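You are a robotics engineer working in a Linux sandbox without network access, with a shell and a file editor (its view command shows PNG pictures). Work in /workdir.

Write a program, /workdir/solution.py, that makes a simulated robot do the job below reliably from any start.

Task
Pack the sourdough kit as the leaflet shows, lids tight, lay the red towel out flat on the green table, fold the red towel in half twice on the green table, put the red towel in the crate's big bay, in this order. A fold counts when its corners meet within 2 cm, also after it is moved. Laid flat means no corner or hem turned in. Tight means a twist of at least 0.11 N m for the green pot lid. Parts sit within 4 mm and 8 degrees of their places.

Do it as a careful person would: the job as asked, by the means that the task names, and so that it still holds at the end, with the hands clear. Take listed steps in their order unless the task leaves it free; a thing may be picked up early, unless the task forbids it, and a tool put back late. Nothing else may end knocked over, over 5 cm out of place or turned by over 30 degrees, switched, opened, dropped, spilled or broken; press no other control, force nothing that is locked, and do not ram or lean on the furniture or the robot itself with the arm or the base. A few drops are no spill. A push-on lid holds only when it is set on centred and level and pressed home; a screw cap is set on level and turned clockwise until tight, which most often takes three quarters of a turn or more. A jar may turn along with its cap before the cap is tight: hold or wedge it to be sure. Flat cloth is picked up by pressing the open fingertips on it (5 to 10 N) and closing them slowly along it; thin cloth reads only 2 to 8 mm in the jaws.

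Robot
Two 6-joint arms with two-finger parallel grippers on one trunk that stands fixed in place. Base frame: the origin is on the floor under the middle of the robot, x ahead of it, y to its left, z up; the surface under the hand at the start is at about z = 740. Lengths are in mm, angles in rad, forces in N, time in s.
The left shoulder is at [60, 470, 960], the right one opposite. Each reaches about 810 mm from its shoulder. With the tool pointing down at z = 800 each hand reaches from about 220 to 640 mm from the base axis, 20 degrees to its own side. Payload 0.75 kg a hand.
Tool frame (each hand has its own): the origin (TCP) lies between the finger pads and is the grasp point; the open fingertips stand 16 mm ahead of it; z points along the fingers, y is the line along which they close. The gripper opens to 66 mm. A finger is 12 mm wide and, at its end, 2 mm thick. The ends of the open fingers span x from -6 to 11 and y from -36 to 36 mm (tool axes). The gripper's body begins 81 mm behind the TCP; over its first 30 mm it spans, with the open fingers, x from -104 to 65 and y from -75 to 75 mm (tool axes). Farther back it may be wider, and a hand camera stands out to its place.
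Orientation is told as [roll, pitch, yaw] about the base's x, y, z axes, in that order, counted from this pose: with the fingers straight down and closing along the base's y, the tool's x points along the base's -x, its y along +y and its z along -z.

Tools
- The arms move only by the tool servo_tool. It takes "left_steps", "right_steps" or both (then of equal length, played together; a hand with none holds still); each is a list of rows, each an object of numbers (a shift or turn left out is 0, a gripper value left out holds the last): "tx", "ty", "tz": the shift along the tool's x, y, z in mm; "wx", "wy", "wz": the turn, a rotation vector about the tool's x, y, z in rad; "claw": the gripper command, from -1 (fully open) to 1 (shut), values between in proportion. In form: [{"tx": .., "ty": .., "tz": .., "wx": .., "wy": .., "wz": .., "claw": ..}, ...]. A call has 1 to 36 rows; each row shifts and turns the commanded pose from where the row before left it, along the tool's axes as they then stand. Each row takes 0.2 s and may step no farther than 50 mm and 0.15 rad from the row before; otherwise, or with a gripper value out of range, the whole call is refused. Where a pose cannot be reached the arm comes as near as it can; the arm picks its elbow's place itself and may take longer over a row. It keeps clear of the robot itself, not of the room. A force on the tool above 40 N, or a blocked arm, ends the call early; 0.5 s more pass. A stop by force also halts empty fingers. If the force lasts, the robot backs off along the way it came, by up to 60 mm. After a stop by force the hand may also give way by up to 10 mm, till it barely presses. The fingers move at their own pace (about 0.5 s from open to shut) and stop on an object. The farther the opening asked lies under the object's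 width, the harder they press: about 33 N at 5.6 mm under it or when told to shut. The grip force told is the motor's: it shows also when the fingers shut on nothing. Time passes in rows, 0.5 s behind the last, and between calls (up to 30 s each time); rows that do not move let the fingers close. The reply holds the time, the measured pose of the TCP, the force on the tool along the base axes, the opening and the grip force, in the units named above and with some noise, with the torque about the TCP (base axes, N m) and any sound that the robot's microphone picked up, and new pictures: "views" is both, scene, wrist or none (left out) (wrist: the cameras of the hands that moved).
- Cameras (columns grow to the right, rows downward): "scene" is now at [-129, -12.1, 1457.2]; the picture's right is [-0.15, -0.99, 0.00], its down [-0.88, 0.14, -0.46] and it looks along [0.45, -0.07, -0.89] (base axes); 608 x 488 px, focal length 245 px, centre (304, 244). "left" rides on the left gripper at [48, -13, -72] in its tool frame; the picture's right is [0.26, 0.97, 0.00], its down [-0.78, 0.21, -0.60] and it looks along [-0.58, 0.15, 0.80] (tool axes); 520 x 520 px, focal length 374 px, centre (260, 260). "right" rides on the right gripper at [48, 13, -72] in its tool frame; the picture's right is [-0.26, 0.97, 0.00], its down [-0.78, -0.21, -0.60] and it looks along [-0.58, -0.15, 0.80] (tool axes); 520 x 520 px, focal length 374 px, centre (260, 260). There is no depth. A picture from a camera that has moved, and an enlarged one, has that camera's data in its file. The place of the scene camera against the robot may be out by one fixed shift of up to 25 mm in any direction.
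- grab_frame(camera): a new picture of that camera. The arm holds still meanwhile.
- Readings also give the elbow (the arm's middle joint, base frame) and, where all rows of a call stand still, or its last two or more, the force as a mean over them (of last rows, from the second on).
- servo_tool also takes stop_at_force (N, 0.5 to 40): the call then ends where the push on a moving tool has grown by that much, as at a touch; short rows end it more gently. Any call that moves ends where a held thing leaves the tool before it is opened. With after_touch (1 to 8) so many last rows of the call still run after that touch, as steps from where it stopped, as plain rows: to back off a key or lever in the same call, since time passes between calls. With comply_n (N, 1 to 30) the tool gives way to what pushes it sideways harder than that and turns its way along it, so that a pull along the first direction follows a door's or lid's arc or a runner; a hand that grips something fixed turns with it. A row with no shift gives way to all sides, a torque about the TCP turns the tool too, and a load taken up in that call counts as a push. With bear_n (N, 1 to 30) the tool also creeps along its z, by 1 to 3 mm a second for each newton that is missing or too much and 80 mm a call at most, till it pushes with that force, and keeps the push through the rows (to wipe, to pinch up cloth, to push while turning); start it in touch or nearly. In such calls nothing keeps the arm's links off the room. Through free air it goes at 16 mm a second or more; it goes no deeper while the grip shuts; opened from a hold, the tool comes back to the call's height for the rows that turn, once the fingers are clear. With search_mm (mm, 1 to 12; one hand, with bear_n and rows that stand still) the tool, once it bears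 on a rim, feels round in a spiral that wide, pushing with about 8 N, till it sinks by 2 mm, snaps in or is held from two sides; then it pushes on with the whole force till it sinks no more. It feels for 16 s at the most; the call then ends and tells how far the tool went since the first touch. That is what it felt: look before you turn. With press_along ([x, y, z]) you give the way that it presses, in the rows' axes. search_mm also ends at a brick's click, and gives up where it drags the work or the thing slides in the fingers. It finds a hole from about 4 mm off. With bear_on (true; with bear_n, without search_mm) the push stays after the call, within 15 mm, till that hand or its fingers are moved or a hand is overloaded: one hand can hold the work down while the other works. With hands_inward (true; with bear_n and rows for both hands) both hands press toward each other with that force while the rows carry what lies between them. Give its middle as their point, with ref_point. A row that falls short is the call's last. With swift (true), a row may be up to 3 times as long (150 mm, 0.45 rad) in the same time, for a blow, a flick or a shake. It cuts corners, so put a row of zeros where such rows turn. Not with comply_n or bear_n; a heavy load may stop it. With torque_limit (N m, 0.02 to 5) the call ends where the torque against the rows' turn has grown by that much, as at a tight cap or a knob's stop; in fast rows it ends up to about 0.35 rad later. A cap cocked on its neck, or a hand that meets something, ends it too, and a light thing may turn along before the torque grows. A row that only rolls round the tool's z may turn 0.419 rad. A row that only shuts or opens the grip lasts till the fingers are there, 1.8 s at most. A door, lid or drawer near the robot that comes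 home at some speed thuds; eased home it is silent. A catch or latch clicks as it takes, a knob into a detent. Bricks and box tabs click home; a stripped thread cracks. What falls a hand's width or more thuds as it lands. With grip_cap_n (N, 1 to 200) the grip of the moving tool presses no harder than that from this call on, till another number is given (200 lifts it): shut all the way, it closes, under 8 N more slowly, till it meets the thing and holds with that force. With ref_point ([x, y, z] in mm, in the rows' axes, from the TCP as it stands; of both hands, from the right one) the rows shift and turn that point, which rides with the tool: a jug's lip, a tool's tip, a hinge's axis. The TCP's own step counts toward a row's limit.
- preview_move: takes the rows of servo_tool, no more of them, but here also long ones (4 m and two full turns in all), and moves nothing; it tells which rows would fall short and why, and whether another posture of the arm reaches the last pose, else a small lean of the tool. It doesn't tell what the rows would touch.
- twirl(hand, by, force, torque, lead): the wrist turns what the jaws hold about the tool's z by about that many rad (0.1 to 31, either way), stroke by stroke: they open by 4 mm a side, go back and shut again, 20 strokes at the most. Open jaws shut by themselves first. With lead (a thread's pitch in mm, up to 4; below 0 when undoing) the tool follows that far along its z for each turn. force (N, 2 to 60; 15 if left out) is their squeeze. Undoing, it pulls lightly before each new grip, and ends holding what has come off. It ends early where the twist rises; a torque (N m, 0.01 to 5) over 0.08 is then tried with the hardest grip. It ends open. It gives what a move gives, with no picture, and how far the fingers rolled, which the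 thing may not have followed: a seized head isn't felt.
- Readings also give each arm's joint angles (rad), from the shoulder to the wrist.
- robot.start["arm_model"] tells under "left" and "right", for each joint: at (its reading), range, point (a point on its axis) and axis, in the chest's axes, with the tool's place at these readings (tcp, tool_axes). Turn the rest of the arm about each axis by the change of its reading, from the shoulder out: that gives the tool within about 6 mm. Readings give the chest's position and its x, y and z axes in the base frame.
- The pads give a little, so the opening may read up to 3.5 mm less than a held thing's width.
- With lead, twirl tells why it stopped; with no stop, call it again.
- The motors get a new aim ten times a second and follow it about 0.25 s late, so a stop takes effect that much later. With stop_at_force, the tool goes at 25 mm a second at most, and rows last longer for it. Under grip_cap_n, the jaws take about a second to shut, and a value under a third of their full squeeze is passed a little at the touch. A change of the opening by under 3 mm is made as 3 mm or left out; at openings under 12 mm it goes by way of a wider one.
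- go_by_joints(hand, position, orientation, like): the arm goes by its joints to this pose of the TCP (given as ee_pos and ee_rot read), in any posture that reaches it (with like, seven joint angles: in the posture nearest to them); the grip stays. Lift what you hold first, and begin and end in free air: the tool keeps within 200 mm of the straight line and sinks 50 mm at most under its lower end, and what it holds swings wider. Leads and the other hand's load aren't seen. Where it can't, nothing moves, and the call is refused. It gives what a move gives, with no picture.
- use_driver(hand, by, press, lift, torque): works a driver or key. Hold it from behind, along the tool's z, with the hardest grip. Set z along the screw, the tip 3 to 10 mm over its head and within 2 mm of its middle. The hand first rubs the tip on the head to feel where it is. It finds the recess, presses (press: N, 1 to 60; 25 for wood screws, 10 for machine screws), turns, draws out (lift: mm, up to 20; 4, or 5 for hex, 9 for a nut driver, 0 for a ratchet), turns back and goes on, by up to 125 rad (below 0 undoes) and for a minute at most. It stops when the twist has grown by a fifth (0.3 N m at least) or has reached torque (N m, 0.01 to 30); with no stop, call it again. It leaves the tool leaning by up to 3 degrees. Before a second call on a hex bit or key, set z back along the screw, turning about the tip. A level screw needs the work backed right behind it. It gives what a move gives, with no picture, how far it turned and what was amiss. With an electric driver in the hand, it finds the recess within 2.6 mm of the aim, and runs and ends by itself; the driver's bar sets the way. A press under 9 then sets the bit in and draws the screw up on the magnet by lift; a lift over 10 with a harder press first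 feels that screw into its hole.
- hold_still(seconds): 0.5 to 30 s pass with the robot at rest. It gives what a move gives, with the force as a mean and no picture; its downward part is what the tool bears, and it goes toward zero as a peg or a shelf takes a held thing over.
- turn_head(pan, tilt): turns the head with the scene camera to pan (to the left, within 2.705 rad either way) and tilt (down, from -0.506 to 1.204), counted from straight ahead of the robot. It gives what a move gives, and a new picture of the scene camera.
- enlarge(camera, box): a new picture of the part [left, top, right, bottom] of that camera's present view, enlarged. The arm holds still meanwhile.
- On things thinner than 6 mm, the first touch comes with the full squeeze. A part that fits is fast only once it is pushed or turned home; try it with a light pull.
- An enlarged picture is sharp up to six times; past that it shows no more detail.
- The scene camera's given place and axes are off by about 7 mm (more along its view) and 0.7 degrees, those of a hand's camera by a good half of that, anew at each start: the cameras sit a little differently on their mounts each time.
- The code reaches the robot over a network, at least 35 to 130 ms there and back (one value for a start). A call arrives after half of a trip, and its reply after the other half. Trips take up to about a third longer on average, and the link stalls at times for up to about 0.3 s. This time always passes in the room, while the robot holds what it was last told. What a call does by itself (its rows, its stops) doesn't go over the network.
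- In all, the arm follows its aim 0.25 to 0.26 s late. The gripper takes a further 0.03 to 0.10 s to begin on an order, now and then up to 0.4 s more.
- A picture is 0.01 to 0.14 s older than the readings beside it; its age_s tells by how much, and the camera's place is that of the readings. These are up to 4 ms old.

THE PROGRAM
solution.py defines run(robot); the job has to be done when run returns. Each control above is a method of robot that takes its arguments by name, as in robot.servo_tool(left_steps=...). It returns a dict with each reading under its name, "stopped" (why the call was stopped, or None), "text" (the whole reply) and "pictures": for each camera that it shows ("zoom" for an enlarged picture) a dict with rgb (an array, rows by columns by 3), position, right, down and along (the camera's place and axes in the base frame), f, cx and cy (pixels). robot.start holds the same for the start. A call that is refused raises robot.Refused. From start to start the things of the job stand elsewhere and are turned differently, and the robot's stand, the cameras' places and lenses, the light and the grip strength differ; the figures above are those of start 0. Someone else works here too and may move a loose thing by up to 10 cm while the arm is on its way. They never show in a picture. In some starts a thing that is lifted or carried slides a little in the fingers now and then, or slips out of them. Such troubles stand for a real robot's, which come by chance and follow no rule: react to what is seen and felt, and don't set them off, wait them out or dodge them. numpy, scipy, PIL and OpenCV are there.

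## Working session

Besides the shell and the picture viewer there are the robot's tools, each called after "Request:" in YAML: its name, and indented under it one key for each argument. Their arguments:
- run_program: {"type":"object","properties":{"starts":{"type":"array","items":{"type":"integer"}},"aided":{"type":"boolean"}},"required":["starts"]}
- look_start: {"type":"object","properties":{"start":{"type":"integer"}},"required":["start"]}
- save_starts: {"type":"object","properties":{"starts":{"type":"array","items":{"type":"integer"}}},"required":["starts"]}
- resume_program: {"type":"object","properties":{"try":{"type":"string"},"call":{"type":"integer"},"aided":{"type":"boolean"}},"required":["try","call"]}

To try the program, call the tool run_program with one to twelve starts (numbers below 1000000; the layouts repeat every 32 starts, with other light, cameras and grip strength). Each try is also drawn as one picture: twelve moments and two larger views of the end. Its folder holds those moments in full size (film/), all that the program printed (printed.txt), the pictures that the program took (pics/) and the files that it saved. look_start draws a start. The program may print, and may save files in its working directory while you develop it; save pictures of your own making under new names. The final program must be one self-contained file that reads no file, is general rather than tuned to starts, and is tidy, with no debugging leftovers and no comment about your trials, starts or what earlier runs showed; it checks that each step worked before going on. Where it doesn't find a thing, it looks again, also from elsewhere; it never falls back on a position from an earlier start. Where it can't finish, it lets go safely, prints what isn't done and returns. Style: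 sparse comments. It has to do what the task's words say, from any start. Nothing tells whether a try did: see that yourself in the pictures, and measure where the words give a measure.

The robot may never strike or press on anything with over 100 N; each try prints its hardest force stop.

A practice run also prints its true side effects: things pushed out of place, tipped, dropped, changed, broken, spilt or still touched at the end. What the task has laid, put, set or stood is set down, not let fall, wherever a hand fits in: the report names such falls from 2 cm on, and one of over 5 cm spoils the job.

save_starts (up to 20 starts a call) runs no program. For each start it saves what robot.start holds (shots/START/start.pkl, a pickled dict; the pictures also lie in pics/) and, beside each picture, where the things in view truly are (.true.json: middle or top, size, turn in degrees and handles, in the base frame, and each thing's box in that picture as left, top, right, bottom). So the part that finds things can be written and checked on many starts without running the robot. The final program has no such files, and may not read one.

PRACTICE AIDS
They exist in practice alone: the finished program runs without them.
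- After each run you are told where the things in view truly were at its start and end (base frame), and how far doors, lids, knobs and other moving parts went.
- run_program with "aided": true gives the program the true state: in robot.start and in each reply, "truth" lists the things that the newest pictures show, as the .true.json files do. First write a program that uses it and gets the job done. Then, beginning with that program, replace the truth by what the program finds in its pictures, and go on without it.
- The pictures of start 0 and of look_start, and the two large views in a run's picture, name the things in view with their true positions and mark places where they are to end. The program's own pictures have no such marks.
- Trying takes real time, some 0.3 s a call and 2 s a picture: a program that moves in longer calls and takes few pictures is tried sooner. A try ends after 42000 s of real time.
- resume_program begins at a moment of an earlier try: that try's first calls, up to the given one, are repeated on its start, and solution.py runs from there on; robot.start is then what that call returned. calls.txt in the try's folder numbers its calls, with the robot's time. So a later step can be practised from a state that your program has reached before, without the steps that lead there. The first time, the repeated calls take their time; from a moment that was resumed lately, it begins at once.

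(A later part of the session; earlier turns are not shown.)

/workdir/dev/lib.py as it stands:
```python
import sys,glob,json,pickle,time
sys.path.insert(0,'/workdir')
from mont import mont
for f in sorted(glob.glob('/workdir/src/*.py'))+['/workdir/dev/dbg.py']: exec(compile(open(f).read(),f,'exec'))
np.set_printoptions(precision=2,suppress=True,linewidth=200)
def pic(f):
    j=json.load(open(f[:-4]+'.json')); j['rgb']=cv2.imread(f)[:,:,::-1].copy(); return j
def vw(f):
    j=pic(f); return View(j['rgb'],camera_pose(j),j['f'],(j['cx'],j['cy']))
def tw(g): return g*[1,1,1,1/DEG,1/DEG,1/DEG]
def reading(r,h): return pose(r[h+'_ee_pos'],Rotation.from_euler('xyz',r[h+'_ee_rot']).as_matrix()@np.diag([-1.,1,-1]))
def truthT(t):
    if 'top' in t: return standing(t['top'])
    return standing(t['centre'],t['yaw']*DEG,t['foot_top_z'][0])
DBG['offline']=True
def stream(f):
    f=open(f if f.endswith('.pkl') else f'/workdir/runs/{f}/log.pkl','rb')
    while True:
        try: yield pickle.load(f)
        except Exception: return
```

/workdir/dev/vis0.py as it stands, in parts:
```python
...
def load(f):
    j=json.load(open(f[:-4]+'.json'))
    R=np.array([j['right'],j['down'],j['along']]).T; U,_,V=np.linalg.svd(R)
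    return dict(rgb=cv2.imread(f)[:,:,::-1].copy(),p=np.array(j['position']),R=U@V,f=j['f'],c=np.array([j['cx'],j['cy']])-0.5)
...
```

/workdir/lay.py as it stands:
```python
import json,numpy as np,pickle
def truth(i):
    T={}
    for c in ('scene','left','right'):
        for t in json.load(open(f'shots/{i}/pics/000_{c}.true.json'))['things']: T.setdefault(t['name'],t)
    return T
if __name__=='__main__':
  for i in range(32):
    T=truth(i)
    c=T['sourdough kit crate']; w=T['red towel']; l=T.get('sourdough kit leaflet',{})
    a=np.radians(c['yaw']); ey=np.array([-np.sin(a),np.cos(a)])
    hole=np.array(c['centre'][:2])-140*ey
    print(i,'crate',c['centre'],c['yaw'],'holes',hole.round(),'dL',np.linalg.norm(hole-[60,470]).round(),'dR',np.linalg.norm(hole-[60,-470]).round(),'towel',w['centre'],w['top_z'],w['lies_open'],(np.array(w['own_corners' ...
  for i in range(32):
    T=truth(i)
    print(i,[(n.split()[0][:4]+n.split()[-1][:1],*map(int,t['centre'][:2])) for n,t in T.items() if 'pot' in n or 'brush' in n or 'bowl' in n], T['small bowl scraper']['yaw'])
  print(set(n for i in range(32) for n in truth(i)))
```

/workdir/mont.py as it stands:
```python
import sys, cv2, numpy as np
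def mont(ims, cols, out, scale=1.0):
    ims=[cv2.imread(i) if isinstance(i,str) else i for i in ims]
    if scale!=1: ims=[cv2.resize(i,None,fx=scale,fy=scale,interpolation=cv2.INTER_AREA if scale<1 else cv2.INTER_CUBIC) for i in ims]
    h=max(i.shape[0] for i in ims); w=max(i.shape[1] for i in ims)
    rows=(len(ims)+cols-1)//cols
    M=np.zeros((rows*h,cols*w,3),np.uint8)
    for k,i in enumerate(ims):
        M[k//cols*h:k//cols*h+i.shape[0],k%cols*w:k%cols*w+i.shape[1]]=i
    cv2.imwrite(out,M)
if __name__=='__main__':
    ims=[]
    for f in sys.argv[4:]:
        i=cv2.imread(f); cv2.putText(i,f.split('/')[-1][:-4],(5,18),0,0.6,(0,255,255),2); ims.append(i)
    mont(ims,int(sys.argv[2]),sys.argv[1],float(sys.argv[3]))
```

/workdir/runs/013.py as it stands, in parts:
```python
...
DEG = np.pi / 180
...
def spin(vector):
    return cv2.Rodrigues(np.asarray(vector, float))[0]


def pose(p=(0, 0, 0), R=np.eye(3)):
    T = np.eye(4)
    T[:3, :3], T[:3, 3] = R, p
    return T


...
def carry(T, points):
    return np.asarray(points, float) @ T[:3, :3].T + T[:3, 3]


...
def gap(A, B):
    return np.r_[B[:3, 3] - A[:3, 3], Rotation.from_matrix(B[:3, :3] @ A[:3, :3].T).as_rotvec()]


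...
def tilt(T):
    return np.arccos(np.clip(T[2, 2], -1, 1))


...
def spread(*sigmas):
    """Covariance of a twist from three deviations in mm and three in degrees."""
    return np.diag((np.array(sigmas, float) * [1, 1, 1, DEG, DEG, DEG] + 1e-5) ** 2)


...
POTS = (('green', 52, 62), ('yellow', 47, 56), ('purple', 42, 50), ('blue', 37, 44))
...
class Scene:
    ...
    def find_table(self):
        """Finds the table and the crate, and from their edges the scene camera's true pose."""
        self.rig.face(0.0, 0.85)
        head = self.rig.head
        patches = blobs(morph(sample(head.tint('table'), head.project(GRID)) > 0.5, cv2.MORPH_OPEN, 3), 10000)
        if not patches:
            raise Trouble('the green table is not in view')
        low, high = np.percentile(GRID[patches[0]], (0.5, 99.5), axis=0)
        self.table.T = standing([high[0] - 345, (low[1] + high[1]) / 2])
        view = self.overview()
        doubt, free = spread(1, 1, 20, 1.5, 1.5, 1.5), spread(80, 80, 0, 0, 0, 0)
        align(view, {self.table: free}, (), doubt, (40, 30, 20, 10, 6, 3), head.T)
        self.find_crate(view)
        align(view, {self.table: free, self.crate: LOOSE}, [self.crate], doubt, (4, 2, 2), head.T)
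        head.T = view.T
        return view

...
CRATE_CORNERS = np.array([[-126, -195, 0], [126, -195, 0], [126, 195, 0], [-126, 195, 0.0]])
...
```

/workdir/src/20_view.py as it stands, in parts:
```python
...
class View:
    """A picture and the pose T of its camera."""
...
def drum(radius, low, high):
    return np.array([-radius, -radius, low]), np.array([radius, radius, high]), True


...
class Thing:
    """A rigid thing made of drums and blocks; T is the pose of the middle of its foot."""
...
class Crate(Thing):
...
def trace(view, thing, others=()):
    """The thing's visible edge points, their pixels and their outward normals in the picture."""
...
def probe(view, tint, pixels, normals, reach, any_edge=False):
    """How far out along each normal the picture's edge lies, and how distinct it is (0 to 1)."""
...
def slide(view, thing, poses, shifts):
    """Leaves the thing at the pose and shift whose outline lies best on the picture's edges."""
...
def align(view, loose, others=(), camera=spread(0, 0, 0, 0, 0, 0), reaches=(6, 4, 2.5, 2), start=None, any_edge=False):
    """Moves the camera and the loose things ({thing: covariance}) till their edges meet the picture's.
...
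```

View /workdir/v/a.png

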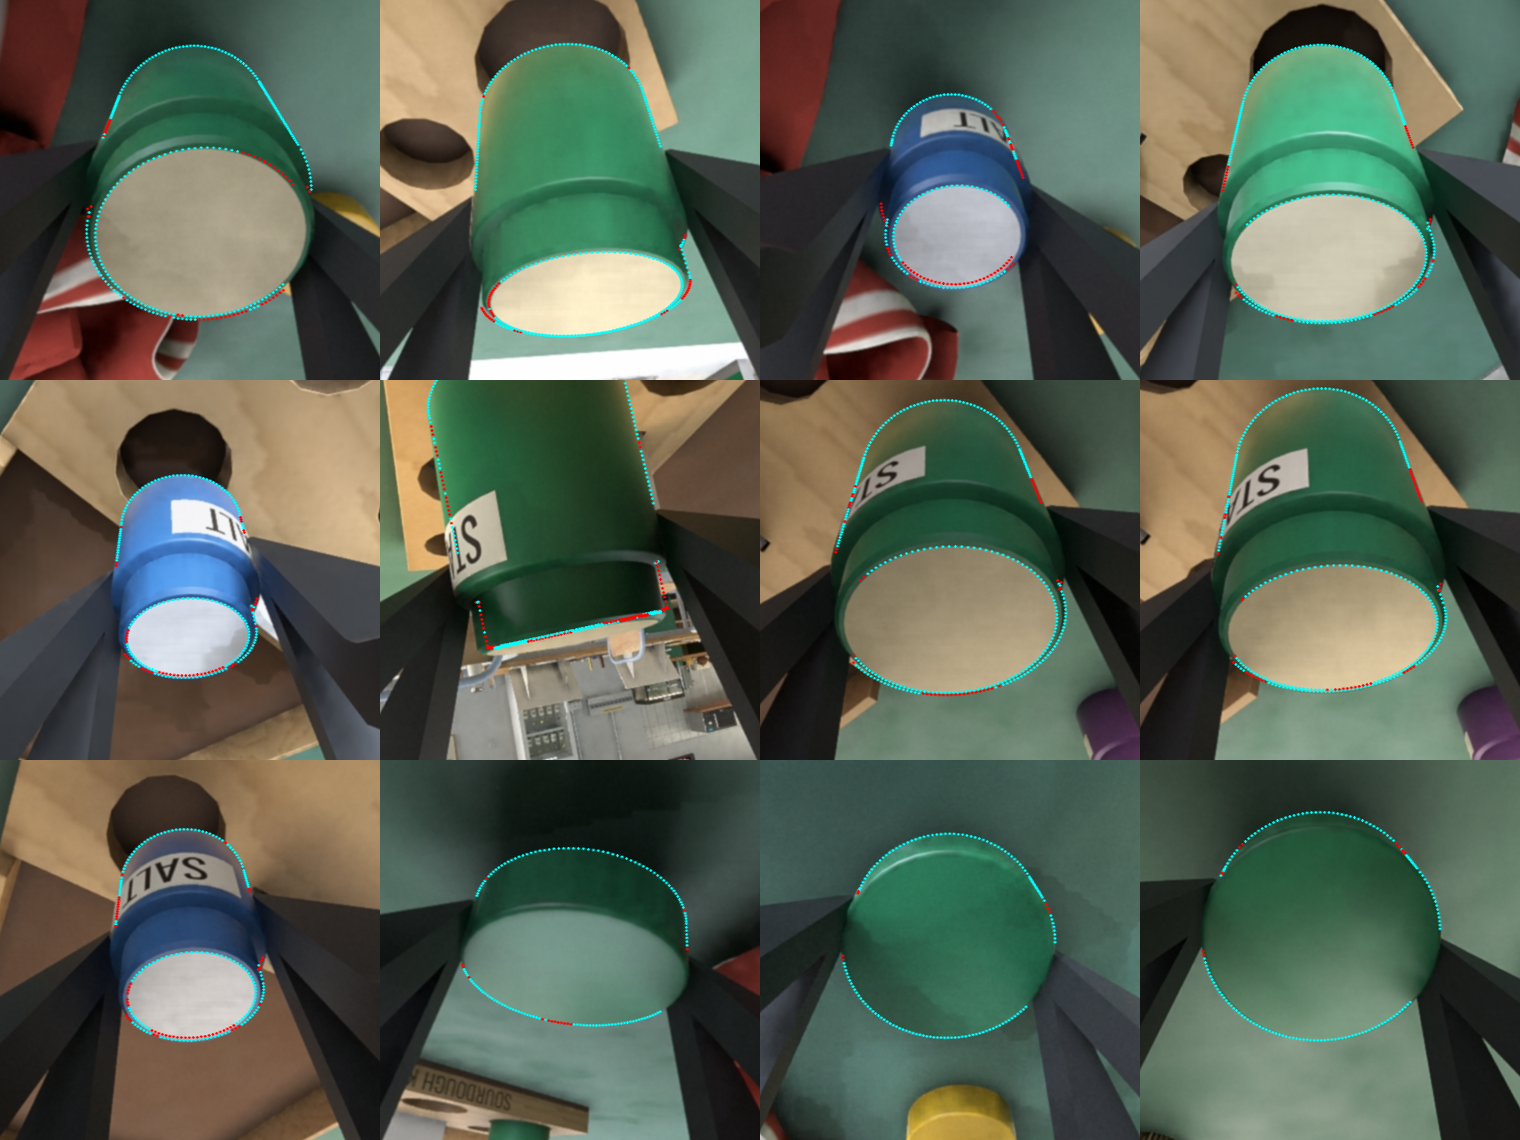

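```bash
cd /workdir && cat > dev/h3.py <<'E'
exec(open('/workdir/dev/lib.py').read())
from scipy.optimize import minimize
D=[d for d in pickle.load(open('dev/holds.pkl','rb')) if 'pot' in d['name'] and (d['st'],d['n']) not in ((0,137),(0,149),(12,131),(12,156),(12,168))]
PAD=np.array([2.6,0,11.7]); dims={t+' pot':(w/2,h) for t,w,h in POTS}
shifts=np.array([[x,0,z] for x in np.arange(-7,7.1,1) for z in np.arange(-7,9.1,1)])
def make(name,x):
    r,h=dims[name]
    return Thing(name,name.split()[0],[drum(r-x[0],x[1],h-x[2]),drum(r-x[3],20,h-x[4])],[((0,0,h),r-x[5])])
for d in D:
    d['v']=View(pic(d['file'])['rgb'],d['T'],d['f'],d['c']); d['v'].clear=np.float32(d['clear'])
def score(x,verbose=False,first=False):
    tot=0
    for d in D:
        v=d['v']; p=make(d['name'],x)
        if first: slide(v,p,[pose(PAD,spin(a*DEG*Y))@pose(-PAD)@d['hold'] for a in range(-18,19,3)],shifts); d['H']=p.T
        p.T=d['H']; f=align(v,{p:spread(2,1,2,2,3,1)},reaches=(7,5,3,2,2) if first else (4,2.5,2),any_edge=True)[0][p]
        if first: d['H']=p.T
        P,u,n=trace(v,p); o,s=probe(v,p.tint,u,n,3,True); q=np.mean(np.exp(-o**2/2)*(s>.3)); tot+=q
        if verbose:
            H=p.T; p.T=d['tool']@H; t=d['true']
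            print(d['st'],d['n'],d['name'],'%.2f %.2f'%(f,q),'err',carry(p.T,dims[d['name']][1]/2*Z)-t['centre']-d['gauge'],'tilt %.1f'%(tilt(p.T)/DEG),t['tilt'],'moved',tw(gap(d['hold'],H)))
    return tot/len(D)
x=np.array([.15,.8,13.6,2.6,.5,4.4])
for it in range(3):
    best=score(x,first=True)
    for k,st in ((5,.2),(4,.4),(3,.2),(0,.1),(1,.4),(2,.5)):
        for sg in (1,-1):
            while True:
                y=x.copy(); y[k]+=sg*st; s=score(y)
                if s>best+.001: best,x=s,y
                else: break
    print(x,best)
score(x,True,True)
E
time python3 dev/h3.py
```

```text
[-0.45  0.   13.6   2.6   1.3   4.4 ] 0.7991929994462433
[-0.45  0.   14.6   2.6   1.3   4.6 ] 0.8168644839304097
[-0.45  0.   14.1   2.6   1.3   4.6 ] 0.8197267836537595
0 105 green pot 0.93 0.89 err [1.86 0.69 0.49] tilt 0.2 0 moved [ 0.54  0.11 -0.    0.13  0.18  0.  ]
0 126 green pot 0.88 0.86 err [ 2.68 -0.51  0.33] tilt 1.1 1 moved [-3.04 -0.13  0.25 -0.31 -0.55  0.03]
0 248 blue pot 0.74 0.66 err [ 1.94  0.57 -2.8 ] tilt 0.8 0 moved [-2.55  0.29  1.75  0.27  0.3   0.  ]
2 84 green pot 0.83 0.80 err [ 1.94  0.05 -0.3 ] tilt 1.1 1 moved [-2.59 -0.03 -1.75  0.3  -0.45  0.  ]
2 104 green pot 0.93 0.91 err [ 1.02 -0.76 -0.49] tilt 0.2 0 moved [ 1.01  0.    0.88  0.06  0.2  -0.  ]
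2 471 blue pot 0.92 0.86 err [ 2.36 -0.94 -1.9 ] tilt 1.1 1 moved [-1.92  0.57 -0.55 -0.31 -0.33 -0.  ]
2 491 blue pot 0.90 0.87 err [ 1.96 -0.63 -1.06] tilt 0.2 0 moved [-2.37  0.03  0.22  0.11 -0.05 -0.  ]
6 83 green pot 0.59 0.51 err [ 3.02 -4.36 -1.81] tilt 5.3 1 moved [ 1.94 -0.28  1.96  1.74  4.57 -0.44]
12 84 green pot 0.84 0.81 err [ 1.52  0.74 -1.67] tilt 0.7 1 moved [-2.64 -0.13 -1.48  0.59 -0.42 -0.03]
12 105 green pot 0.83 0.79 err [ 1.67 -1.51 -0.6 ] tilt 0.5 0 moved [ 0.37  0.32  0.31 -0.43  0.26 -0.  ]
12 117 green pot 0.90 0.86 err [ 1.9  -0.75 -0.56] tilt 9.0 9 moved [ 6.02  0.49 -0.15 -0.69  8.84 -0.03]
12 144 green pot 0.90 0.88 err [ 1.81 -1.26 -0.46] tilt 10.9 11 moved [ 7.05  0.51 -0.36 -0.7  10.42 -0.03]
12 181 green pot 0.92 0.88 err [ 1.9  -1.5  -0.39] tilt 14.4 14 moved [ 9.56  0.54 -1.04 -0.75 14.29 -0.05]
12 727 blue pot 0.85 0.82 err [ 2.54 -1.61 -0.69] tilt 0.7 1 moved [-1.87 -0.06  0.69 -0.21  0.01  0.01]
real	0m12.973s
user	0m12.213s
sys	0m0.520s
```

```bash
cd /workdir && cat > dev/plan_pic.py <<'E'
exec(open('/workdir/dev/lib.py').read())
import lay
def px(p): return (int(200-p[1]*.2-20),int(215-p[0]*.2))
def poly(I,P,c,t=1): cv2.polylines(I,[np.int32([px(p) for p in P])],True,c,t,cv2.LINE_AA)
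ims=[]
for i in range(32):
    T=lay.truth(i); I=np.full((215,360,3),255,np.uint8)
    t=np.array(T.get('green table',{'top':[600,-70]})['top'][:2]); poly(I,t+np.array([[-350,-600],[350,-600],[350,600],[-350,600]]),(0,150,0))
    C=truthT(T['sourdough kit crate']); poly(I,carry(C,CRATE_CORNERS),(0,100,200))
    for x,y,r in Crate.HOLES: cv2.circle(I,px(carry(C,(x,y,0))),int(r*.2),(0,150,0) if r>27 else (0,100,200),1)
    poly(I,T['red towel']['corners'],(0,0,255))
    for n,q in T.items():
        if 'pot' in n or 'brush' in n: cv2.circle(I,px(q['centre']),5,(200,0,0),1)
    poly(I,carry(truthT(T['small bowl scraper']),[[-40,0,0],[40,0,0]]),(0,0,0),2)
    for sg in (1,-1): cv2.circle(I,px((60,470*sg)),int(585*.2),(170,170,170),1,cv2.LINE_AA)
    cv2.putText(I,str(i),(4,16),0,.6,(0,0,0),2); ims.append(I[:,30:])
ims+= [ims[0]*0+255]*3
cv2.imwrite('v/a.png',np.vstack([np.hstack(ims[j:j+5]) for j in range(0,35,5)]))
E
python3 dev/plan_pic.py
```

```text
(no output)
```

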